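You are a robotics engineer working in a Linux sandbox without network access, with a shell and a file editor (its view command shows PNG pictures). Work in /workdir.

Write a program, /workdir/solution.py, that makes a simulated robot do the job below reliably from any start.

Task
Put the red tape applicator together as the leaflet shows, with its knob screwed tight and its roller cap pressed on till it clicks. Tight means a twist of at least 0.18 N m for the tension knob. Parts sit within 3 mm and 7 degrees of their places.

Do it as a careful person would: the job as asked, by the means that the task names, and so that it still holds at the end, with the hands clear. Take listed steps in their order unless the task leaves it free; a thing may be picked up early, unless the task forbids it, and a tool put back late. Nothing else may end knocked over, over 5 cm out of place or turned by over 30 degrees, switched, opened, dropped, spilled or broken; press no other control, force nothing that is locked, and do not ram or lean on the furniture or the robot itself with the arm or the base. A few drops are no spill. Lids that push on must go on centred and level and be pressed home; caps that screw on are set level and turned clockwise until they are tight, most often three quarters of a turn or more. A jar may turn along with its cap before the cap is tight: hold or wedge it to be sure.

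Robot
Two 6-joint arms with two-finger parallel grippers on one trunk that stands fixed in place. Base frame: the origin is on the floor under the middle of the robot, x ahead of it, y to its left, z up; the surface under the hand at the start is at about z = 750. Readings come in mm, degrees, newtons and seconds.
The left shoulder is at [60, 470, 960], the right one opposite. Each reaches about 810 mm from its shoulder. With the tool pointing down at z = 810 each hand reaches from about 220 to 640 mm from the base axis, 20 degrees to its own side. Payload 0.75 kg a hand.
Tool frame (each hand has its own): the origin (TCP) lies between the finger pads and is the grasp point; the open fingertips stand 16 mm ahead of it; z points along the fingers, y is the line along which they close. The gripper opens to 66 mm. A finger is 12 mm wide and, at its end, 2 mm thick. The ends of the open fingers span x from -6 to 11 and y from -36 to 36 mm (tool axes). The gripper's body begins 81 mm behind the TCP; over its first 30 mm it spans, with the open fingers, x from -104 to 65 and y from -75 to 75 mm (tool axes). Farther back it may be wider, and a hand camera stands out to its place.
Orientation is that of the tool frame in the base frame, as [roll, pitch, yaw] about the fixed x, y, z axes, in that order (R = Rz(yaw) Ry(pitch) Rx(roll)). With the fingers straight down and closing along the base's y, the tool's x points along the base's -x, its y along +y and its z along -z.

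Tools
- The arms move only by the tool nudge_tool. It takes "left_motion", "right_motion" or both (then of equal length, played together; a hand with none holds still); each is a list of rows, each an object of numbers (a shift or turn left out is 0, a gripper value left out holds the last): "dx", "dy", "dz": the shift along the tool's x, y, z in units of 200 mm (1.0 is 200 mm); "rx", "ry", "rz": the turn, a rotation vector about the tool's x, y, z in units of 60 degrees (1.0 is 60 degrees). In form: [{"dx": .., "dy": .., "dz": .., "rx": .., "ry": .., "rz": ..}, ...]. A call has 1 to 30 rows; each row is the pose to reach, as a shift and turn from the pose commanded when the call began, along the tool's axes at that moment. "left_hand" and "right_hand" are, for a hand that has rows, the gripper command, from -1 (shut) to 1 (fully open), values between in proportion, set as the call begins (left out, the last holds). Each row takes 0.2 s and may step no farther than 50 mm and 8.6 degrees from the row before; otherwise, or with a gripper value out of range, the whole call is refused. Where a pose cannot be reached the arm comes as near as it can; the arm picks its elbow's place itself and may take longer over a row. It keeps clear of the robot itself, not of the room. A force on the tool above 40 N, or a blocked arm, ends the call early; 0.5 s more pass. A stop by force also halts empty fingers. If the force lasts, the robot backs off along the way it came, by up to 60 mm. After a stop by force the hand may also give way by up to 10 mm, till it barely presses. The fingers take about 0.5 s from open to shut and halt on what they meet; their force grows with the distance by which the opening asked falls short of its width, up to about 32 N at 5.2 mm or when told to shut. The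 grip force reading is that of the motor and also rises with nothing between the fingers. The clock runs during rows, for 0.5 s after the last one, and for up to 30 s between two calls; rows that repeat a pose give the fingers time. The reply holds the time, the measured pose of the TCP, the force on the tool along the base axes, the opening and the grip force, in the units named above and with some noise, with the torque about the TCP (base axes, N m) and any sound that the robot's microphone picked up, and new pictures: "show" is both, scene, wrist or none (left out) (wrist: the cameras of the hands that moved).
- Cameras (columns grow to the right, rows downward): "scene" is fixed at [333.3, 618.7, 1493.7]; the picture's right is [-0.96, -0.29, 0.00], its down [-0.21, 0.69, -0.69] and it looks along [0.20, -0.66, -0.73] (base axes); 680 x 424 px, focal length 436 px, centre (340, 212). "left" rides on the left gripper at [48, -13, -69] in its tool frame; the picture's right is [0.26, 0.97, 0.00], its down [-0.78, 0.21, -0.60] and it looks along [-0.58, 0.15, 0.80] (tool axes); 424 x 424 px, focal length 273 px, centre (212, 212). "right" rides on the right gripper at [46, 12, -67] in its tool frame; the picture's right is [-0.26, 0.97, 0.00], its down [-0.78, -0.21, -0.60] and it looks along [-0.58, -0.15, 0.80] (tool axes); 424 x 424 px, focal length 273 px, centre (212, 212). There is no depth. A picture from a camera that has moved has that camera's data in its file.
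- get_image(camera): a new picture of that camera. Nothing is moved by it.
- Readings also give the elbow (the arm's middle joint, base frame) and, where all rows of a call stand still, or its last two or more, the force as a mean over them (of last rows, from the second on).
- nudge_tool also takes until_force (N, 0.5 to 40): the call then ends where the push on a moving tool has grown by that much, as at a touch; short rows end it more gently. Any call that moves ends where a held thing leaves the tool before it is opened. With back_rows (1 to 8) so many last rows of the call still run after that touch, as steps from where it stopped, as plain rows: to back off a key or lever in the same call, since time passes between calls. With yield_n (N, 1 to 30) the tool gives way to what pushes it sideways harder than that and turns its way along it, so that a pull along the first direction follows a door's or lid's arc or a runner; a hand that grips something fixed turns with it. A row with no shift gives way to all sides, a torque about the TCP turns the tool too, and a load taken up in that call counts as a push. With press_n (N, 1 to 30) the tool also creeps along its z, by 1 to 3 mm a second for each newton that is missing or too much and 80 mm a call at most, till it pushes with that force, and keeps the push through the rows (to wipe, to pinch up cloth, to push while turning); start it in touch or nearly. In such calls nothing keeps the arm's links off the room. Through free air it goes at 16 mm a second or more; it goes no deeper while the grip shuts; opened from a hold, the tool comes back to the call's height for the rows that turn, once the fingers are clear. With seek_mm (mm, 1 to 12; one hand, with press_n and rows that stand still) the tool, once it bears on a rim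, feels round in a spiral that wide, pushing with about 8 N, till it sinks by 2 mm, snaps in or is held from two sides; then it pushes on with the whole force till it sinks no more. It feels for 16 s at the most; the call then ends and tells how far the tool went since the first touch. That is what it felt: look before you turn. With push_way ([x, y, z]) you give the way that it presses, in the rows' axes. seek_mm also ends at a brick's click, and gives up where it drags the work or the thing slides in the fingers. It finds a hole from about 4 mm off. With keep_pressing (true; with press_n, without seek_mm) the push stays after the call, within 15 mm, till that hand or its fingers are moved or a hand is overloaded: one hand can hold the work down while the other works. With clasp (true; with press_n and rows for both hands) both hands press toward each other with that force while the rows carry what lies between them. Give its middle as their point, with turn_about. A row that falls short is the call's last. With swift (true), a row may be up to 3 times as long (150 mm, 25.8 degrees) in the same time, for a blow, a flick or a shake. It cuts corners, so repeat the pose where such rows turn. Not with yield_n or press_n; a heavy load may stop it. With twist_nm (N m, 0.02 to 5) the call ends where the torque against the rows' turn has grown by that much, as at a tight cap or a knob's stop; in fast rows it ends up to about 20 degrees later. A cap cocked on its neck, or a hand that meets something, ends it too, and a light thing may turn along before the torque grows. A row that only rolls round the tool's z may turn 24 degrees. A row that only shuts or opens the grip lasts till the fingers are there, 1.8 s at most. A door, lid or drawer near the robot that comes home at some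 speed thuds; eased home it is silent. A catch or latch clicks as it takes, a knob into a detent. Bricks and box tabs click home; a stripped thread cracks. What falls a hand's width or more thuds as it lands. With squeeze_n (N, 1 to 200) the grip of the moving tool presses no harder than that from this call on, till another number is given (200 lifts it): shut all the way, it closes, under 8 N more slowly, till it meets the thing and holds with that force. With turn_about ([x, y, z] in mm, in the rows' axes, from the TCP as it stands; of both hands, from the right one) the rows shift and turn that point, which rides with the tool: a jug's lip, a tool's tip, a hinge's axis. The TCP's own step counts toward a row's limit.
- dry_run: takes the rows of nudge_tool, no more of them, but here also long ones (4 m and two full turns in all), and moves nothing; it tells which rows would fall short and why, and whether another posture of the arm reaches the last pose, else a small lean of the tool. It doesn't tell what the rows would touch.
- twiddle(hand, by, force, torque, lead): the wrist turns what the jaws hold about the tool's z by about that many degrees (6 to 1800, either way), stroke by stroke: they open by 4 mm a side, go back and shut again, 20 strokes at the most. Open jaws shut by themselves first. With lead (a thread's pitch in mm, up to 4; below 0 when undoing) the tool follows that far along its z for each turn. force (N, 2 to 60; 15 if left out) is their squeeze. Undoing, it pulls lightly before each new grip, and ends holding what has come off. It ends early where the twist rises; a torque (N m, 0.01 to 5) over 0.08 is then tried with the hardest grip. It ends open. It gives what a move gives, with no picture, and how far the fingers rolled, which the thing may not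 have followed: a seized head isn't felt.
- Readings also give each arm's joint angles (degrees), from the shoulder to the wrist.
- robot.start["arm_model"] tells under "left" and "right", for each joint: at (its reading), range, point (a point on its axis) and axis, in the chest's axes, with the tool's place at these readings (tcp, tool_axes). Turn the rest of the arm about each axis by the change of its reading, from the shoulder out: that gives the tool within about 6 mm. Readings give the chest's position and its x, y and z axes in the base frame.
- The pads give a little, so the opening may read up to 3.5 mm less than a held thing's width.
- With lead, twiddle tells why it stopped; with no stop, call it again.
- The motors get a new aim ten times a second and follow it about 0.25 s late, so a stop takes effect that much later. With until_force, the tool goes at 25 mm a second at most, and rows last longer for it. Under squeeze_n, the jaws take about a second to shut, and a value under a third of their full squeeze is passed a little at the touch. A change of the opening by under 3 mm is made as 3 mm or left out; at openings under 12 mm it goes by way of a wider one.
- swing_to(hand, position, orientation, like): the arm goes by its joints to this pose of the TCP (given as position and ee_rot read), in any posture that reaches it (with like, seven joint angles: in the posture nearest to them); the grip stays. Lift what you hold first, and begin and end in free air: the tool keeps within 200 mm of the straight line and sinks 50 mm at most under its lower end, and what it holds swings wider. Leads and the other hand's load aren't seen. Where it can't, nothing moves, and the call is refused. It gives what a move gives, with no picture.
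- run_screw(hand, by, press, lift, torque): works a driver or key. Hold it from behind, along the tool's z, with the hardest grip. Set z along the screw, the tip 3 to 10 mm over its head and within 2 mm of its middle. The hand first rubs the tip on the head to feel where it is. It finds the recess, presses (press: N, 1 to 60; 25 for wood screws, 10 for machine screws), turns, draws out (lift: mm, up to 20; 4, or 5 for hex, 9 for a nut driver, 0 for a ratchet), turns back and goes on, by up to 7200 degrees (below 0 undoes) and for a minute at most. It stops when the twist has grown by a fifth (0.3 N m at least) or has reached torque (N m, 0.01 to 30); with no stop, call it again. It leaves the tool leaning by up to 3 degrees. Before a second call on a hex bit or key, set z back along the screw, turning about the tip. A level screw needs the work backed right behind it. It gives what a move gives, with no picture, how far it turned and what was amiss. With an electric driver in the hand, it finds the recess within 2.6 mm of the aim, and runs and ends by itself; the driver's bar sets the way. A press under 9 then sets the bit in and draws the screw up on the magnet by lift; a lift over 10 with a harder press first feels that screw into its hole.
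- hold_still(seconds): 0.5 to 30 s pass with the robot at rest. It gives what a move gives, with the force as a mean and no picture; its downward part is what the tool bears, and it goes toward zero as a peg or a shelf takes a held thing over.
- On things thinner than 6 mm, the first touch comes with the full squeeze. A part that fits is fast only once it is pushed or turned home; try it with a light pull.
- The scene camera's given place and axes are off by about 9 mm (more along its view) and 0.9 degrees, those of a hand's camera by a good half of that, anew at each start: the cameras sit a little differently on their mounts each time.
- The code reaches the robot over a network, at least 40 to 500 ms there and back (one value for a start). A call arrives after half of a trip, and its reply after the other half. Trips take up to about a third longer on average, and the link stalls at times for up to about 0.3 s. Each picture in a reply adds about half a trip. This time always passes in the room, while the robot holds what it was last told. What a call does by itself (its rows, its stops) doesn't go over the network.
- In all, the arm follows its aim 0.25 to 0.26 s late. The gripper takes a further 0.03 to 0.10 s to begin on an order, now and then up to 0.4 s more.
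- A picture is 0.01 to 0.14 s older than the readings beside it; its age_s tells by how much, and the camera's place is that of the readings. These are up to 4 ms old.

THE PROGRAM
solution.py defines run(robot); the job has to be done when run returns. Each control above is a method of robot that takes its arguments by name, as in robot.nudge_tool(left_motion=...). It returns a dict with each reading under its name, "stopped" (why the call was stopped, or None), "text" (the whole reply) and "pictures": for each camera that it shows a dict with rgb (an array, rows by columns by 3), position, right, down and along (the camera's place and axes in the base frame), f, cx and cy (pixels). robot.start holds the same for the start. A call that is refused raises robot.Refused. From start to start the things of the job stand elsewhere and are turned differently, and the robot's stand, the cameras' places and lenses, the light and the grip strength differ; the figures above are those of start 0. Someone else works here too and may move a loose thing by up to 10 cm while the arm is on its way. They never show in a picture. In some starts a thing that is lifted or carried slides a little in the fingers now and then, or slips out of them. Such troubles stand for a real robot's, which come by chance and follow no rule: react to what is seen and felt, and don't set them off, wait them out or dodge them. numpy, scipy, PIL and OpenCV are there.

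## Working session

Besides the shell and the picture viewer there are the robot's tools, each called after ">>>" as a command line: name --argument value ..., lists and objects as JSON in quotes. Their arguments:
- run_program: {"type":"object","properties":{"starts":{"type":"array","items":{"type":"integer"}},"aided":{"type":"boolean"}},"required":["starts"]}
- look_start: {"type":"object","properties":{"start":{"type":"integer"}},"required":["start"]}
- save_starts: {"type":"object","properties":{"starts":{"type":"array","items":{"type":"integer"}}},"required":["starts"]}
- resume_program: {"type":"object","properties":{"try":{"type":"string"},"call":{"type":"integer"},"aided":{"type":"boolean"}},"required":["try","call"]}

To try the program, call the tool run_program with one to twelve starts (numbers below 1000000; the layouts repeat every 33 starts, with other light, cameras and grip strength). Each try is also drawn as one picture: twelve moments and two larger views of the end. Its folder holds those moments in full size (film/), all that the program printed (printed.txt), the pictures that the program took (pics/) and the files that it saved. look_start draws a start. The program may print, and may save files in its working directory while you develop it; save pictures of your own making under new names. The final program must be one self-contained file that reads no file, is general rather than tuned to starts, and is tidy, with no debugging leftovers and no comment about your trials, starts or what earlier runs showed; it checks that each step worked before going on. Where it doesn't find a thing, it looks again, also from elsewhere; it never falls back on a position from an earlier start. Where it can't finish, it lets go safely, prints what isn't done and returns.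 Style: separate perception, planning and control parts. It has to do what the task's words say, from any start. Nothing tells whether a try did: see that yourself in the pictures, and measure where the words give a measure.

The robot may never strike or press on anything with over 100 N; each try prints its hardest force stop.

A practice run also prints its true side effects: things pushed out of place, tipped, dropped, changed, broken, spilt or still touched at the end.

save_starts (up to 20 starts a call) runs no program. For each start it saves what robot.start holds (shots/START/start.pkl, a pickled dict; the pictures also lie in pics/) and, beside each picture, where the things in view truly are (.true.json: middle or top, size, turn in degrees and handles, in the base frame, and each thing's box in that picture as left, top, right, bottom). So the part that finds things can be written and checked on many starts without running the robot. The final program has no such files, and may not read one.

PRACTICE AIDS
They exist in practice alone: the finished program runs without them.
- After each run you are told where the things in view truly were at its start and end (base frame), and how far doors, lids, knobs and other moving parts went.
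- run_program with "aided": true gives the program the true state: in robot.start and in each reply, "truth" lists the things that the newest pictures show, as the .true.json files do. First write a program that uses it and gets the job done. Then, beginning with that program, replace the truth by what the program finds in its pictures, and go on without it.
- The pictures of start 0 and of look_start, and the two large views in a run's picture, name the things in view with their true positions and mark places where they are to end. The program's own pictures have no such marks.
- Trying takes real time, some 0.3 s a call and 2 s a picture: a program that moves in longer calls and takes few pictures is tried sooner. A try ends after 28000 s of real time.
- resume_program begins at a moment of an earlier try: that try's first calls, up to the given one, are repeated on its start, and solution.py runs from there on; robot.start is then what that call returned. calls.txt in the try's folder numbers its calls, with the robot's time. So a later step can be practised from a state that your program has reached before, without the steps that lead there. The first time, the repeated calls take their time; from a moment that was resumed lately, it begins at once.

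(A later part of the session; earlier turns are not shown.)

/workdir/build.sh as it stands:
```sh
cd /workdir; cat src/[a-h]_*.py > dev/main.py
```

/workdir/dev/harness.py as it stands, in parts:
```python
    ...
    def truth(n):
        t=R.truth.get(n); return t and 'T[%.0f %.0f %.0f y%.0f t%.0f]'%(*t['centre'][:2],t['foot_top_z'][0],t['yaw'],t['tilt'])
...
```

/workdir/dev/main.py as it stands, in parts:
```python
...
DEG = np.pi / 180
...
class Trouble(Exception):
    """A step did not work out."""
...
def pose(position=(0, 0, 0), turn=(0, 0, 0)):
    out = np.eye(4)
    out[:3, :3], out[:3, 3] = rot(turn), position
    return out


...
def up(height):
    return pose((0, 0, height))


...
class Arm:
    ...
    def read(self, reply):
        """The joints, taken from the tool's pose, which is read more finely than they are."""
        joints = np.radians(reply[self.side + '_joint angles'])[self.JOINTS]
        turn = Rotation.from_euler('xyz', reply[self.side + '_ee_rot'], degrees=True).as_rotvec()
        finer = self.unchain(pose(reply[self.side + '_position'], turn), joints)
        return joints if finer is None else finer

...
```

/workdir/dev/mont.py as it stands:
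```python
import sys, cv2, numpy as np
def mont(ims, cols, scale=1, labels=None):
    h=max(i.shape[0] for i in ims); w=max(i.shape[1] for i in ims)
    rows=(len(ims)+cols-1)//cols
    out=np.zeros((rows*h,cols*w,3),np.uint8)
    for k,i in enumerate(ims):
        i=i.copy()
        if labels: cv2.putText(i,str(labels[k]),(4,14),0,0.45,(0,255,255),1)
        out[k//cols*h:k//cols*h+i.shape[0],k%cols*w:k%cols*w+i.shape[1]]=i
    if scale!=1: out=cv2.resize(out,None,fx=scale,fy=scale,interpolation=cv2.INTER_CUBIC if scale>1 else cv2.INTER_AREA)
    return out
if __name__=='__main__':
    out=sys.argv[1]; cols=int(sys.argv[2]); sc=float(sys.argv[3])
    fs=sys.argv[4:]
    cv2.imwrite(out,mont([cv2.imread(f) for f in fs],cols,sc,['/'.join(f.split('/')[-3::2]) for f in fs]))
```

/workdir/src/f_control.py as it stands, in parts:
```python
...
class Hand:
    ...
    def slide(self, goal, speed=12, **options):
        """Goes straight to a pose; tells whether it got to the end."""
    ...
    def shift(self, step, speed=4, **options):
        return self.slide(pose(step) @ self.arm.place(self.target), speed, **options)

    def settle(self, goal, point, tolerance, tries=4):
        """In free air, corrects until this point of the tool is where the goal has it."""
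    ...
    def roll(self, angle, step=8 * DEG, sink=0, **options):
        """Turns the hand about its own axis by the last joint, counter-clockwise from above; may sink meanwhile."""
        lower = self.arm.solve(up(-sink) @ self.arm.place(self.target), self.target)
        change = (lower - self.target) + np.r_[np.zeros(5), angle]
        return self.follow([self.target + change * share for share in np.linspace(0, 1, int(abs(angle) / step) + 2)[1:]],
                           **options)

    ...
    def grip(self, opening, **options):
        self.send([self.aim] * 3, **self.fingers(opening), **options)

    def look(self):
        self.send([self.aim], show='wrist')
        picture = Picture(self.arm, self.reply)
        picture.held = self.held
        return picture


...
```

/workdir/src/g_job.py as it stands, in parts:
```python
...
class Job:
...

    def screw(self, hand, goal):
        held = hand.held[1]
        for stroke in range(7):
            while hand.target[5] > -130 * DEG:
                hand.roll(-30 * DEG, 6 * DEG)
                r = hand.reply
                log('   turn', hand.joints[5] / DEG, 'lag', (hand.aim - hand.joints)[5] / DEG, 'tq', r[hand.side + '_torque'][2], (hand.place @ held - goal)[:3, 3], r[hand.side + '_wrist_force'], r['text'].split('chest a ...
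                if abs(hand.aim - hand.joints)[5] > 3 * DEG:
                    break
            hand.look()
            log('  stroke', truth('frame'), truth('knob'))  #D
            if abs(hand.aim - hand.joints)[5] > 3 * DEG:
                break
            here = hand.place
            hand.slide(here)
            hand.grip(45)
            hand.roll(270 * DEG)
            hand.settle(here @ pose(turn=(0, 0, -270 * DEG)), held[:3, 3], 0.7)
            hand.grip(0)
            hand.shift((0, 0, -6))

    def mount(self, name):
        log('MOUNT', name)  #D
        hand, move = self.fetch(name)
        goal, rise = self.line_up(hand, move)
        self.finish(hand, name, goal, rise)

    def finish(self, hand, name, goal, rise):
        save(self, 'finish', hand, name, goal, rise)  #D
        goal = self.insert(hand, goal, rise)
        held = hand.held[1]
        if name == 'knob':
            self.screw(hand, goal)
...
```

>>> run_program --starts '[3]' --aided true

```text
start 3: the program ran to its end; ended at 777 s after 423 calls; force stops 0; side effects: none; picture: runs/014_start3/film.png
truly, at the start (base frame, mm): applicator frame middle [396.0, 24.0, 799.0], turned -90.0 degrees; brake ring middle [250.0, 228.0, 762.0], turned -56.0 degrees; tape hub middle [400.0, 200.0, 784.0], turned -90.0 degrees; parcel tape middle [343.0, 361.0, 782.0], turned 19.0 degrees; pressure collar middle [284.0, 77.0, 762.0], turned -34.0 degrees; press roller middle [358.0, -255.0, 785.0], turned 80.0 degrees; tear bar middle [413.0, -205.0, 792.0], turned -90.0 degrees; palm grip middle [250.0, -196.0, 779.0], turned 77.0 degrees; tension knob middle [513.0, 19.0, 766.0], turned 113.0 degrees; roller cap middle [303.0, -148.0, 765.0], turned -117.0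 degrees; slotted holder middle [415.0, -205.0, 768.0], turned -90.0 degrees; applicator board middle [355.0, 30.0, 754.0], turned -90.0 degrees; applicator leaflet middle [686.0, 164.0, 883.0], turned -100.0 degrees; flat cup carton first short base flap middle [714.0, -221.0, 786.0], turned to 0.1 degrees (shut 90.0, open 0.0); marker pen middle [505.0, 525.0, 759.0], turned 7.0 degrees; used tissue carton first short base flap middle [742.0, -207.0, 818.0], turned to -8.8 degrees (shut 90.0, open 0.0)
truly, at the end (base frame, mm): applicator frame middle [376.0, -2.0, 799.0], turned -93.0 degrees; tape hub middle [365.0, 24.0, 795.0], turned -90.0 degrees; parcel tape middle [365.0, 24.0, 796.0], turned 2.0 degrees; pressure collar middle [366.0, 24.0, 826.0], turned -37.0 degrees; press roller middle [384.0, -60.0, 788.0], turned 105.0 degrees; tear bar middle [413.0, -75.0, 791.0], turned -94.0 degrees; palm grip middle [427.0, 21.0, 804.0], turned 87.0 degrees; tension knob middle [366.0, 24.0, 839.0], turned 152.0 degrees; slotted holder middle [415.0, -206.0, 768.0], turned -90.0 degrees; marker pen middle [505.0, 525.0, 759.0], turned 7.0 degrees
truly, parts that move: flat cup carton first short base flap turns from 90 (shut) to 0 (open) degrees: 0.1 at the start, 0.1 to 0.1 on the way, 0.1 at the end; used tissue carton first short base flap turns from 90 (shut) to 0 (open) degrees: -8.8 at the start, -8.8 to -8.8 on the way, -8.8 at the end; flat sock carton first short base flap turns from 90 (shut) to 0 (open) degrees: 0 at the start, 0 to 0 on the way, 0 at the end; flat biscuit carton first short base flap turns from 90 (shut) to 0 (open) degrees: 0.1 at the start, 0.1 to 0.1 on the way, 0.1 at the end; used tissue carton second long base flap turns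 from 90 (shut) to 0 (open) degrees: -0 at the start, -0 to -0 on the way, -0 at the end; flat cup carton second long base flap turns from 90 (shut) to 0 (open) degrees: 0 at the start, 0 to 0 on the way, 0 at the end; used tissue carton first long base flap turns from 90 (shut) to 0 (open) degrees: -9.8 at the start, -9.8 to -9.8 on the way, -9.8 at the end; flat sock carton first long base flap turns from 90 (shut) to 0 (open) degrees: 0 at the start, 0 to 0 on the way, 0 at the end
```

```bash
cd /workdir; grep -v "settle\|cal \|in hand\|gripped\|seen" runs/014_start3/out.txt | cut -c1-200 | sed -n '3,150p'
```

```text
47 frame to [380.0 0.0] -90.00 ()
47  take frame left tilt 0.00 price 0.46 [398.6 25.1 758.0]
58   set down [-0.5 -0.6 2.1]
64   search frame [379.5 -0.6 758.0] [379.0 -1.0 757.9]
64 ck assemble
64 MOUNT ring
65  take ring left tilt 0.00 price 0.01 [253.3 228.6 758.0]
75   frame [379.1 -0.5 758.0] [-0.1 0.1 -90.3] 133 0.97 0.85 T[377 -2 758 y-90 t0]
76 ck finish
81   entered [0.1 1.3 -6.5] (-4.50 6.10 1.80)
82   seated [0.7 -0.2 0.5] (-2.20 1.00 6.20)
85   after T[366 25 761 y-70 t0] T[377 -1 758 y-90 t0]
85 ck assemble
85 MOUNT hub
85  take hub left tilt 0.00 price 0.27 [403.1 200.2 758.0]
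96   frame [379.5 -0.7 757.9] [0.0 0.1 -90.6] 45 1.00 0.85 T[377 -1 758 y-90 t0]
97 ck finish
100   entered [1.9 -2.7 -0.1] (6.20 -9.10 10.40)
101    feel [0.0 0.0] [-1.7 -1.5 -5.8] (10.80 -15.80 -1.10)
102   seated [0.5 0.3 0.6] (-0.30 -0.20 4.70)
105   after T[365 27 769 y-88 t0] T[376 0 758 y-91 t0]
105 ck assemble
105 MOUNT tape
105  take tape left tilt 0.00 price 0.60 [346.7 361.4 758.0]
116   frame [378.5 1.9 758.5] [0.3 0.3 -91.3] 42 0.95 0.95 T[376 0 758 y-91 t0]
117 ck finish
124   entered [-0.8 -1.1 -5.5] (-0.30 -0.70 1.50)
125   seated [-0.3 0.6 -0.7] (-3.00 6.30 3.70)
128   after T[364 26 772 y4 t0] T[376 0 758 y-91 t0]
128 ck assemble
128 MOUNT collar
128  take collar left tilt 0.00 price 0.37 [286.5 77.5 758.0]
142   frame [378.3 1.1 758.0] [0.0 0.0 -91.1] 84 0.96 0.89 T[376 0 758 y-91 t0]
143 ck finish
148   entered [-0.7 0.9 -6.3] (-1.10 2.40 2.40)
149   seated [0.1 -0.3 -0.0] (2.50 -1.90 5.80)
152   after T[364 26 822 y-35 t0] T[376 0 758 y-91 t0]
152 ck assemble
152 MOUNT knob
152  take knob left tilt 21.00 price 7.14 [515.4 18.7 758.0]
168   set down [0.4 -0.3 -0.1]
170  take knob left tilt 0.00 price 0.40 [400.4 139.7 758.0]
185   frame [377.8 1.5 758.0] [-0.1 0.0 -91.2] 67 1.00 0.90 T[376 0 758 y-91 t0]
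186 ck finish
190   entered [-0.4 0.7 -3.7] (-8.70 13.00 4.50)
191    turn -18.72 lag -0.84 tq 0.18 [0.3 -0.1 7.3] (2.90 -5.60 8.30) 0001, 1.0]]
192    turn -48.90 lag -0.66 tq 0.15 [0.7 -0.4 7.4] (-4.50 4.10 5.60) .0]]
193    turn -79.07 lag -0.49 tq 0.14 [0.7 -0.5 7.2] (-2.90 3.40 5.60) .0]]
194    turn -109.08 lag -0.47 tq 0.10 [0.8 -0.5 7.1] (1.30 -0.90 5.80) .0]]
195    turn -138.89 lag -0.66 tq 0.15 [0.6 -0.5 7.0] (-7.70 10.20 3.80) 
196   stroke T[375 1 758 y-92 t0] T[364 27 837 y-31 t0]
206    turn 101.20 lag -0.44 tq 0.14 [0.9 -1.4 6.8] (-2.80 5.80 7.50) .0]]
207    turn 71.44 lag -0.67 tq 0.13 [0.9 -1.6 6.6] (-3.60 6.50 7.50) .0]]
208    turn 41.15 lag -0.39 tq 0.15 [1.0 -1.7 6.5] (-3.10 2.20 8.60) .0]]
209    turn 11.28 lag -0.52 tq 0.23 [1.0 -1.7 6.4] (-4.90 7.80 6.70) .0]]
210    turn -18.59 lag -0.65 tq 0.16 [0.9 -2.1 6.2] (1.10 -1.40 8.50) .0]]
211    turn -48.53 lag -0.71 tq 0.15 [0.7 -2.3 6.2] (1.60 -2.20 8.40) .0]]
212    turn -78.64 lag -0.59 tq 0.16 [0.5 -2.2 6.0] (0.70 -0.10 8.30) 
213    turn -108.55 lag -0.69 tq 0.14 [0.4 -2.0 5.9] (-4.60 6.00 5.90) 
214    turn -138.40 lag -0.84 tq 0.18 [0.3 -2.0 5.8] (-6.20 8.00 5.60) 
215   stroke T[375 -1 758 y-92 t0] T[365 25 836 y59 t0]
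224    turn 102.10 lag -0.99 tq 0.18 [0.9 -1.5 5.0] (-7.10 9.10 8.50) .0]]
225    turn 71.82 lag -0.71 tq 0.15 [1.2 -1.8 4.8] (-7.00 7.80 8.80) .0]]
226    turn 41.74 lag -0.63 tq 0.12 [1.5 -2.3 4.7] (-7.90 10.10 8.20) .0]]
227    turn 11.78 lag -0.67 tq 0.17 [1.4 -2.7 4.5] (-7.70 9.20 8.00) .0]]
228    turn -18.10 lag -0.79 tq 0.21 [1.1 -2.9 4.3] (0.50 -3.30 8.50) .0]]
229    turn -48.09 lag -0.80 tq 0.16 [0.8 -3.0 3.8] (-6.70 7.30 7.70) .0]]
230    turn -78.36 lag -0.53 tq 0.15 [0.4 -2.8 3.6] (-5.50 5.90 7.60) .0]]
231    turn -108.37 lag -0.52 tq 0.18 [0.3 -2.5 3.4] (-7.60 10.70 6.80) .0]]
232    turn -138.39 lag -0.50 tq 0.15 [0.5 -2.3 3.3] (-4.20 4.30 8.40) .0]]
233   stroke T[376 -1 758 y-92 t0] T[365 25 835 y149 t0]
243    turn 102.35 lag -0.97 tq 0.18 [1.0 -2.5 2.8] (4.90 -5.30 11.00) 0001, 1.0]]
244    turn 72.21 lag -0.83 tq 0.17 [1.2 -2.6 2.6] (4.20 -3.80 11.90) 0001, 1.0]]
245    turn 42.02 lag -0.64 tq 0.15 [1.0 -2.7 2.5] (-1.80 2.00 8.50) 0001, 1.0]]
246    turn 11.99 lag -0.61 tq 0.11 [0.9 -3.0 2.3] (0.20 1.90 8.50) .0]]
247    turn -18.06 lag -0.56 tq 0.12 [0.7 -3.2 2.1] (-3.10 6.90 6.20) 
248    turn -48.28 lag -0.34 tq 0.11 [1.0 -3.5 1.9] (-0.20 3.20 8.40) .0]]
249    turn -78.16 lag -0.46 tq 0.13 [0.8 -3.4 1.6] (-1.20 1.70 7.50) .0]]
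250    turn -108.37 lag -0.25 tq 0.15 [0.7 -3.4 1.4] (-1.00 3.80 9.60) .0]]
251    turn -138.18 lag -0.44 tq 0.16 [0.4 -3.4 1.0] (-0.30 3.60 5.30) 
252   stroke T[375 -2 758 y-92 t0] T[365 24 834 y-120 t0]
259    turn 102.29 lag -0.52 tq 0.12 [0.6 -2.7 1.3] (-6.20 11.00 10.70) .0]]
260    turn 72.52 lag -0.75 tq 0.19 [0.7 -2.9 1.0] (-2.40 3.80 10.90) 0001, 1.0]]
261    turn 42.40 lag -0.63 tq 0.23 [1.1 -3.5 0.7] (0.20 0.70 9.30) 0001, 1.0]]
262    turn 12.28 lag -0.51 tq 0.18 [1.6 -4.5 0.7] (-6.70 9.60 7.20) .0]]
263    turn -17.44 lag -0.79 tq 0.19 [1.4 -4.8 0.3] (-5.70 7.60 6.70) .0]]
264    turn -47.64 lag -0.59 tq 0.15 [1.3 -5.4 -0.1] (3.50 -5.00 9.50) .0]]
265    turn -77.61 lag -0.62 tq 0.14 [1.1 -5.1 -0.2] (-2.40 4.50 7.10) .0]]
266    turn -107.74 lag -0.49 tq 0.13 [1.1 -5.0 -0.5] (-5.80 7.90 5.70) 
267    turn -137.91 lag -0.32 tq 0.17 [0.9 -4.7 -0.7] (-4.20 7.30 4.90) 
268   stroke T[375 -4 758 y-93 t0] T[365 23 833 y-31 t0]
279    turn 102.60 lag -0.62 tq 0.21 [1.1 -4.4 -2.4] (-0.60 1.80 10.00) .0]]
280    turn 72.34 lag -0.36 tq 0.12 [1.6 -4.9 -2.5] (0.10 -0.30 10.90) 0001, 1.0]]
281    turn 42.58 lag -0.61 tq 0.21 [1.5 -5.3 -2.8] (-5.50 8.50 6.70) .0]]
282    turn 12.59 lag -0.61 tq 0.18 [1.4 -6.0 -3.5] (-5.40 7.20 7.60) .0]]
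283    turn -17.51 lag -0.51 tq 0.20 [1.2 -6.1 -4.2] (2.20 -2.60 10.80) 0001, 1.0]]
284    turn -47.57 lag -0.45 tq 0.17 [0.7 -6.1 -4.6] (3.10 -3.40 9.30) .0]]
285    turn -77.73 lag -0.29 tq 0.17 [0.4 -5.8 -4.8] (2.90 -3.70 9.80) .0]]
286    turn -107.48 lag -0.55 tq 0.19 [0.4 -5.6 -5.0] (1.70 -3.60 8.10) .0]]
287    turn -137.55 lag -0.48 tq 0.21 [0.5 -5.4 -5.3] (2.40 -4.60 8.00) .0]]
288   stroke T[374 -4 758 y-93 t0] T[365 22 832 y60 t0]
299    turn 102.77 lag -0.40 tq 0.18 [1.2 -5.6 -7.2] (2.90 -2.50 11.30) 0001, 1.0]]
300    turn 72.89 lag -0.52 tq 0.16 [1.2 -6.1 -7.5] (-5.60 8.30 8.30) .0]]
301    turn 43.03 lag -0.66 tq 0.16 [0.9 -6.2 -8.0] (-1.50 2.20 7.50) 0001, 1.0]]
302    turn 13.06 lag -0.69 tq 0.19 [1.0 -6.4 -8.8] (-1.00 2.50 6.70) 
303    turn -17.05 lag -0.58 tq 0.22 [0.6 -6.6 -9.5] (-4.60 8.60 4.50) 
304    turn -47.10 lag -0.53 tq 0.16 [0.4 -6.4 -10.4] (-4.80 7.90 3.00) .0]]
305    turn -77.12 lag -0.51 tq 0.14 [0.2 -6.3 -10.7] (-2.20 2.60 4.60) 
306    turn -107.13 lag -0.50 tq 0.20 [0.0 -6.4 -11.0] (-6.40 8.90 3.50) 
307    turn -136.93 lag -0.70 tq 0.18 [-0.2 -6.2 -11.5] (-3.00 5.90 4.50) 
308   stroke T[373 -4 758 y-94 t0] T[363 22 831 y153 t0]
319   after T[364 21 831 y152 t0] T[374 -5 758 y-94 t0]
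319 ck assemble
319 MOUNT roller
321  take roller right tilt 0.00 price 0.01 [360.4 -254.4 758.0]
333   frame [376.4 -4.8 757.2] [0.2 -0.1 -94.1] 50 0.80 0.69 T[374 -5 758 y-94 t0]
334 ck finish
342   entered [0.8 1.0 -4.8] (1.20 1.30 3.80)
343   seated [1.6 0.8 0.7] (0.00 -0.60 6.50)
346   after T[383 -62 761 y105 t0] T[375 -4 758 y-93 t0]
346 ck assemble
346 MOUNT cap
346  take cap right tilt 0.00 price 0.01 [305.2 -147.0 758.0]
358   frame [377.4 -2.9 757.4] [-0.2 0.1 -93.3] 51 0.94 0.80 T[375 -4 758 y-93 t0]
359 ck finish
363   entered [1.2 1.7 0.5] (4.80 5.30 10.90)
364    feel [0.0 0.0] [2.0 0.2 0.9] (8.90 12.10 0.20)
365    feel [0.0 0.0] [-2.0 0.3 -2.8] (9.20 12.20 -2.30)
366   press 0 [0.2 0.5 2.5] (-8.50 -12.20 2.50) 
367   press 5 [0.9 1.4 2.1] (2.30 0.70 11.10) 0001, 1.0]]
368   press 10 [0.8 1.0 1.1] (-2.00 -2.80 13.90) 0001, 1.0]]
heard: snap
369   press 15 [1.8 2.3 1.2] (-0.90 -1.40 19.20) 0001, 1.0]]
370   press 20 [2.9 3.6 0.8] (-2.00 -2.50 22.60) 0001, 1.0]]
374   after T[384 -60 815 y-121 t0] T[376 -2 758 y-93 t0]
374 ck assemble
374 MOUNT bar
374  take bar right tilt 0.00 price 0.67 [417.5 -206.2 761.0]
390   frame [378.9 -1.4 757.9] [0.0 -0.3 -93.4] 56 1.00 0.79 T[376 -2 758 y-93 t0]
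391 ck finish
396   entered [-0.4 0.9 -6.7] (1.90 1.30 4.60)
397   seated [-0.0 0.4 -1.5] (3.90 3.30 5.60)
400   after T[413 -75 761 y-94 t0] T[376 -2 758 y-93 t0]
400 ck assemble
400 MOUNT grip
400  take grip right tilt 21.00 price 3.93 [252.1 -195.7 758.0]
413   frame [378.0 -0.0 757.9] [-0.0 0.0 -92.7] 12 1.00 1.00 T[376 -2 758 y-93 t0]
414 ck finish
```

```bash
cd /workdir; tail -14 runs/014_start3/out.txt | cut -c1-200; grep "in hand\|gripped" runs/014_start3/out.txt | tail -12; cd runs/014_start3; ls fit*; python3 ../../dev/mont.py /workdir/v/a.png 3 0.55 fit_390_bar.jpg fit_390_frame.jpg fit_413_grip.jpg fit_358_cap.jpg fit_333_frame.jpg fit_185_frame.jpg
```

```text
405    settle [0.8 0.2 -0.1]
406    settle [-1.1 0.7 0.2]
408   gripped [-0.0 -1.0 -0.4] [-0.4 -0.1 -0.3] 12.20 32.70
410   in hand [-0.1 -0.5 -0.6] [-0.4 0.0 0.1] 128 0.77 0.76 12.20
413   in hand [-0.0 0.4 0.3] [0.4 0.2 -0.5] 129 0.83 0.78 12.20
413   frame [378.0 -0.0 757.9] [-0.0 0.0 -92.7] 12 1.00 1.00 T[376 -2 758 y-93 t0]
414 ck finish
415    settle [1.2 -0.3 -1.2]
416    settle [0.8 -0.5 -1.8]
417    settle [0.0 -0.6 -0.5]
418   entered [0.4 0.4 -6.2] (1.90 1.50 3.20)
419   seated [0.0 -0.2 -1.4] (0.70 2.30 3.00)
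422   after T[427 21 780 y87 t5] T[376 -2 758 y-93 t0]
423 end t 777.30
328   gripped [1.0 -1.2 -0.3] [0.6 -1.7 -0.2] 21.10 33.20
330   in hand [-2.0 -0.3 -0.0] [0.7 1.1 -0.4] 74 1.00 0.88 21.10
333   in hand [0.1 -0.0 -0.0] [0.0 -0.0 -0.1] 73 1.00 0.87 20.90
354   gripped [0.1 -0.2 0.3] [0.1 -0.1 0.1] 13.90 33.20
356   in hand [-0.1 -0.3 0.0] [-0.2 -0.1 0.5] 26 1.00 1.00 13.90
358   in hand [-0.1 -0.3 -0.0] [0.4 0.1 -0.9] 26 1.00 0.89 13.90
385   gripped [-0.1 0.7 -0.5] [-0.0 0.7 -0.6] 1.50 33.00
387   in hand [-1.0 -2.8 -0.4] [-1.4 1.0 0.4] 39 0.59 0.53 1.50
390   in hand [1.2 1.6 0.2] [0.0 -1.4 -0.6] 35 1.00 0.96 1.50
408   gripped [-0.0 -1.0 -0.4] [-0.4 -0.1 -0.3] 12.20 32.70
410   in hand [-0.1 -0.5 -0.6] [-0.4 0.0 0.1] 128 0.77 0.76 12.20
413   in hand [-0.0 0.4 0.3] [0.4 0.2 -0.5] 129 0.83 0.78 12.20
fit_056_frame.jpg
fit_073_ring.jpg
fit_075_frame.jpg
fit_075_ring.jpg
fit_094_hub.jpg
fit_096_frame.jpg
fit_096_hub.jpg
fit_114_tape.jpg
fit_116_frame.jpg
fit_116_tape.jpg
fit_139_collar.jpg
fit_142_collar.jpg
fit_142_frame.jpg
fit_164_knob.jpg
fit_182_knob.jpg
fit_185_frame.jpg
fit_185_knob.jpg
fit_330_roller.jpg
fit_333_frame.jpg
fit_333_roller.jpg
fit_356_cap.jpg
fit_358_cap.jpg
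fit_358_frame.jpg
fit_387_bar.jpg
fit_390_bar.jpg
fit_390_frame.jpg
fit_410_grip.jpg
fit_413_frame.jpg
fit_413_grip.jpg
```

View /workdir/v/a.png

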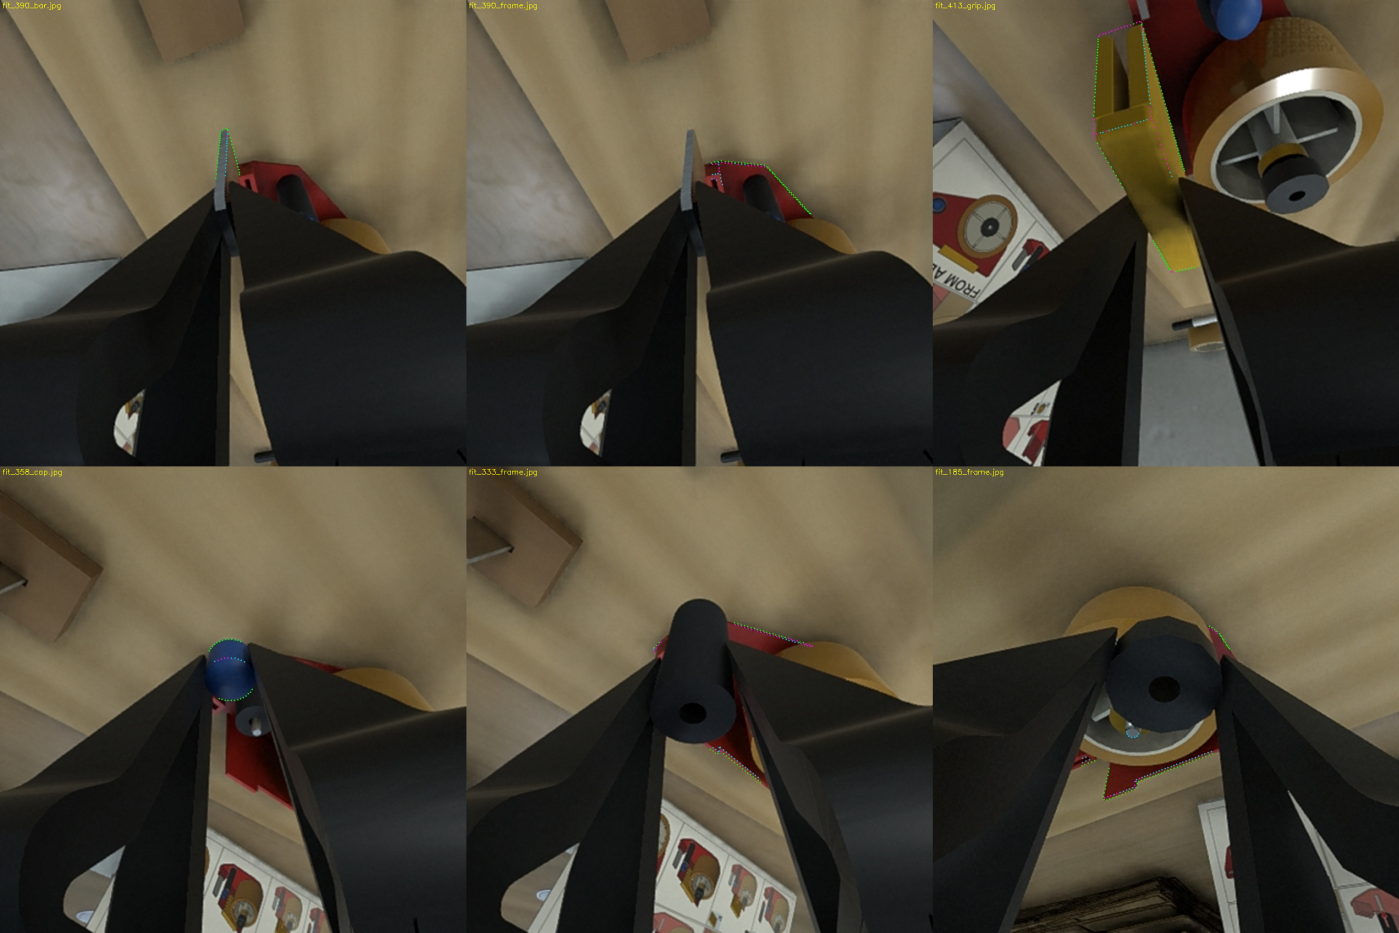

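```bash
cd /workdir; python3 - <<'E'
p='/workdir/src/g_job.py'; s=open(p).read()
a=s.index("    def screw("); b=s.index("    def mount(")
s=s[:a]+'''    def screw(self, hand, goal):
        held = hand.held[1]
        def show(tag):
            r = hand.reply
            log(tag, hand.joints[5] / DEG, 'lag', (hand.aim - hand.joints)[5] / DEG, 'tq', r[hand.side + '_torque'][2], (hand.place @ held - goal)[:3, 3], r[hand.side + '_wrist_force'], r['text'].split('chest axes')[1][62:])
        z, turned = 7.1, 0
        for stroke in range(12):
            hand.slide(up(z - 7) @ pose((goal - hand.place @ held)[:3, 3]) @ hand.place, 3)
            first = hand.joints[5]
            hand.roll(-135 * DEG - hand.target[5], 20 * DEG, 0.9, twist_nm=0.1)
            show('   turn')
            stopped = hand.reply['stopped']
            z -= 1.25 * (first - hand.joints[5]) / 2 / np.pi
            hand.look()
            log('  stroke', z, truth('frame'), truth('knob'))  #D
            if stopped:
                break
            hand.grip(45)
            hand.slide(up(z) @ pose((goal - hand.place @ held)[:3, 3]) @ hand.place, 3)
            hand.roll(270 * DEG, 20 * DEG)
            hand.settle(up(z) @ pose((goal - hand.place @ held)[:3, 3]) @ hand.place, held[:3, 3], 0.7)
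            hand.grip(0)
        for press in (7, 8, 10):
            hand.shift((0, 0, -press))
            for k in range(8):
                hand.roll(-2 * DEG)
                show('   tight')
            hand.look()
            log('  stroke', z, truth('frame'), truth('knob'))  #D
        raise Trouble('stop')

'''+s[b:]
open(p,'w').write(s)
E
sh build.sh; echo 014_start3 186 > resume.txt
```

```text
(no output)
```

>>> resume_program --try "014_start3" --call 186 --aided true

```text
start 3: the program ran to its end; ended at 592 s after 124 calls; force stops 0; side effects: hd knob is still touched; picture: runs/015_start3/film.png
truly, at the start (base frame, mm): applicator frame middle [396.0, 24.0, 799.0], turned -90.0 degrees; brake ring middle [250.0, 228.0, 762.0], turned -56.0 degrees; tape hub middle [400.0, 200.0, 784.0], turned -90.0 degrees; parcel tape middle [343.0, 361.0, 782.0], turned 19.0 degrees; pressure collar middle [284.0, 77.0, 762.0], turned -34.0 degrees; press roller middle [358.0, -255.0, 785.0], turned 80.0 degrees; tear bar middle [413.0, -205.0, 792.0], turned -90.0 degrees; palm grip middle [250.0, -196.0, 779.0], turned 77.0 degrees; tension knob middle [513.0, 19.0, 766.0], turned 113.0 degrees; roller cap middle [303.0, -148.0, 765.0], turned -117.0 degrees; slotted holder middle [415.0, -205.0, 768.0], turned -90.0 degrees; applicator board middle [355.0, 30.0, 754.0], turned -90.0 degrees; applicator leaflet middle [686.0, 164.0, 883.0], turned -100.0 degrees; flat cup carton first short base flap middle [714.0, -221.0, 786.0], turned to 0.1 degrees (shut 90.0, open 0.0); marker pen middle [505.0, 525.0, 759.0], turned 7.0 degrees; used tissue carton first short base flap middle [742.0, -207.0, 818.0], turned to -8.8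 degrees (shut 90.0, open 0.0)
truly, at the end (base frame, mm): applicator frame middle [354.0, 47.0, 799.0], turned 75.0 degrees; tape hub middle [358.0, 19.0, 795.0], turned 80.0 degrees; parcel tape middle [359.0, 19.0, 796.0], turned 170.0 degrees; pressure collar middle [358.0, 19.0, 826.0], turned 128.0 degrees; press roller middle [358.0, -255.0, 785.0], turned 80.0 degrees; tear bar middle [414.0, -205.0, 792.0], turned -90.0 degrees; palm grip middle [250.0, -196.0, 779.0], turned 77.0 degrees; tension knob middle [358.0, 19.0, 838.0], turned -100.0 degrees; roller cap middle [303.0, -148.0, 765.0], turned -117.0 degrees; applicator board middle [355.0, 30.0, 754.0], turned -90.0 degrees; slotted holder middle [415.0, -205.0, 768.0], turned -90.0 degrees; applicator leaflet middle [686.0, 164.0, 883.0], turned -100.0 degrees; flat cup carton first short base flap middle [714.0, -221.0, 786.0], turned to 0.1 degrees (shut 90.0, open 0.0); flat candle carton first short base flap middle [724.0, -219.0, 761.0], turned to 0.1 degrees (shut 90.0, open 0.0); flat biscuit carton first short base flap middle [730.0, -220.0, 792.0], turned to 0.1 degrees (shut 90.0, open 0.0); used tissue carton first short base flap middle [742.0, -207.0, 818.0], turned to -8.8 degrees (shut 90.0, open 0.0)
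truly, parts that move: flat cup carton first short base flap turns from 90 (shut) to 0 (open) degrees: 0.1 at the start, 0.1 to 0.1 on the way, 0.1 at the end; used tissue carton first short base flap turns from 90 (shut) to 0 (open) degrees: -8.8 at the start, -8.8 to -8.8 on the way, -8.8 at the end; flat biscuit carton first short base flap turns from 90 (shut) to 0 (open) degrees: 0.1 at the start, 0.1 to 0.1 on the way, 0.1 at the end; used tissue carton second long base flap turns from 90 (shut) to 0 (open) degrees: -0 at the start, -0 to -0 on the way, -0 at the end; flat cup carton second long base flap turns from 90 (shut) to 0 (open) degrees: 0 at the start, 0 to 0 on the way, 0 at the end; used tissue carton first long base flap turns from 90 (shut) to 0 (open) degrees: -9.8 at the start, -9.8 to -9.8 on the way, -9.8 at the end; flat sock carton first long base flap turns from 90 (shut) to 0 (open) degrees: 0 at the start, 0 to 0 on the way, 0 at the end; flat biscuit carton first long base flap turns from 90 (shut) to 0 (open) degrees: 0 at the start, 0 to 0 on the way, 0 at the end
```

```bash
cd /workdir; d=$(ls -d runs/015*); grep -v "settle\|^  \|^$" $d/out.txt | cut -c1-200
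```

```text
186 ck finish
190   entered [-0.6 0.7 -3.5] (-9.40 11.90 3.50)
192    turn -134.60 lag -0.76 tq 0.14 [1.0 -1.2 6.8] (0.20 -2.70 11.00) 
193   stroke 6.60 T[375 0 758 y-91 t0] T[365 26 837 y-27 t0]
203    turn -134.00 lag -0.74 tq 0.19 [1.2 -2.6 5.4] (3.40 -6.70 12.60) 1.0]]
204   stroke 5.66 T[376 -1 758 y-91 t0] T[366 25 836 y64 t0]
212    turn -133.85 lag -0.86 tq 0.17 [-2.5 -3.5 3.0] (0.60 -2.20 10.00) 1.0]]
213   stroke 4.72 T[373 -3 758 y-94 t0] T[364 24 835 y150 t0]
222    turn -134.29 lag -0.66 tq 0.17 [-5.8 -4.1 2.2] (-0.50 -0.20 9.40) 
223   stroke 3.78 T[368 -4 758 y-102 t0] T[362 23 834 y-117 t0]
232    turn -134.05 lag -0.79 tq 0.16 [-6.7 -4.8 1.4] (-5.70 6.30 6.90) 1.0]]
233   stroke 2.85 T[365 -5 758 y-106 t0] T[361 23 833 y-32 t0]
241    turn -133.80 lag -0.73 tq 0.20 [-3.8 -2.4 -1.0] (-3.70 3.20 8.80) 1.0]]
242   stroke 1.91 T[365 -3 758 y-116 t0] T[366 25 832 y64 t0]
251    turn -134.08 lag -0.80 tq 0.14 [-1.8 -4.5 -2.3] (1.00 -2.10 7.30) 
252   stroke 0.97 T[363 -5 758 y-117 t0] T[365 24 831 y150 t0]
259    turn -133.76 lag -0.65 tq 0.17 [-5.0 -2.8 -3.8] (-1.10 -0.80 10.30) 
260   stroke 0.03 T[360 -3 758 y-122 t0] T[364 25 830 y-114 t0]
269    turn -133.54 lag -1.03 tq 0.27 [-5.0 -7.0 -3.8] (1.30 -4.80 8.00) 
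270   stroke -0.90 T[336 32 758 y132 t0] T[362 21 830 y-26 t0]
279    stopped: stopped in row 3 (left hand): the torque grew by the amount asked; the commanded pose is now the measured one
279    turn 89.90 lag -0.18 tq -0.29 [0.5 -3.1 -3.0] (6.00 -6.00 2.00) in row 3 (left hand): the torque grew by the amount asked; the commanded pose is now the measured one
280   stroke -1.07 T[344 44 758 y94 t0] T[358 19 830 y-68 t0]
282    tight 90.01 lag -2.35 tq 0.34 [0.6 -3.4 -3.2] (4.20 -7.30 8.70) 
283    tight 87.79 lag -2.14 tq 0.39 [0.3 -3.5 -3.2] (-4.60 4.10 5.10) 
284    tight 85.98 lag -2.33 tq 0.39 [-0.2 -3.3 -3.3] (-6.90 8.10 5.00) 
285    tight 83.90 lag -2.25 tq 0.46 [0.2 -3.8 -3.4] (-0.50 -2.00 5.50) 
286    tight 81.94 lag -2.29 tq 0.37 [-0.1 -3.5 -3.4] (-7.30 8.30 4.60) 
287    tight 80.19 lag -2.54 tq 0.51 [-0.3 -3.6 -3.4] (-1.00 0.60 6.10) 
288    tight 78.28 lag -2.63 tq 0.48 [-0.2 -3.6 -3.4] (-3.60 1.50 6.70) 
289    tight 76.33 lag -2.68 tq 0.50 [-0.5 -3.5 -3.4] (-2.00 1.40 5.90) 
290   stroke -1.07 T[346 47 758 y87 t0] T[355 21 830 y-82 t0]
292    tight 74.04 lag -2.45 tq 0.30 [1.3 -5.5 -3.6] (2.40 -3.90 14.80) 1.0]]
293    tight 71.95 lag -2.37 tq 0.41 [1.8 -5.9 -3.7] (1.40 -1.30 12.70) 
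294    tight 70.02 lag -2.44 tq 0.48 [2.3 -6.3 -3.8] (1.10 -2.60 11.30) 
295    tight 68.30 lag -2.71 tq 0.55 [2.4 -6.5 -3.8] (-4.10 4.80 10.50) 1.0]]
296    tight 66.42 lag -2.83 tq 0.58 [2.5 -6.5 -3.8] (-4.10 3.90 10.80) 
297    tight 64.16 lag -2.57 tq 0.55 [2.7 -6.5 -3.8] (-2.90 2.60 11.30) 
298    tight 62.16 lag -2.58 tq 0.49 [2.7 -6.6 -3.9] (-6.00 6.70 10.30) 
299    tight 60.25 lag -2.66 tq 0.55 [3.4 -7.3 -4.1] (1.30 -2.20 11.90) 1.0]]
300   stroke -1.07 T[352 47 758 y78 t0] T[358 19 830 y-95 t0]
302    tight 57.71 lag -2.21 tq 0.27 [4.4 -8.6 -4.7] (-3.30 3.30 19.30) 1.0]]
303    tight 56.19 lag -2.69 tq 0.40 [4.9 -8.9 -5.6] (2.00 -3.30 16.20) 
304    tight 54.30 lag -2.80 tq 0.48 [5.2 -9.1 -6.0] (2.10 -1.40 15.70) 
305    tight 52.03 lag -2.53 tq 0.45 [5.2 -9.5 -6.5] (-4.30 5.00 15.00) 
306    tight 50.05 lag -2.55 tq 0.46 [5.8 -9.8 -7.0] (3.30 -6.30 15.80) 
307    tight 47.66 lag -2.16 tq 0.42 [6.0 -10.3 -7.5] (-2.20 1.00 13.00) 1.0]]
308    tight 45.27 lag -1.77 tq 0.27 [6.7 -11.0 -7.8] (-0.90 1.80 12.50) 1.0]]
309    tight 43.41 lag -1.91 tq 0.21 [6.9 -11.3 -7.8] (1.90 -3.70 11.80) 1.0]]
310   stroke -1.07 T[354 47 758 y75 t0] T[358 19 830 y-100 t0]
Traceback (most recent call last):
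main.Trouble: stop
310 end t 591.90
```

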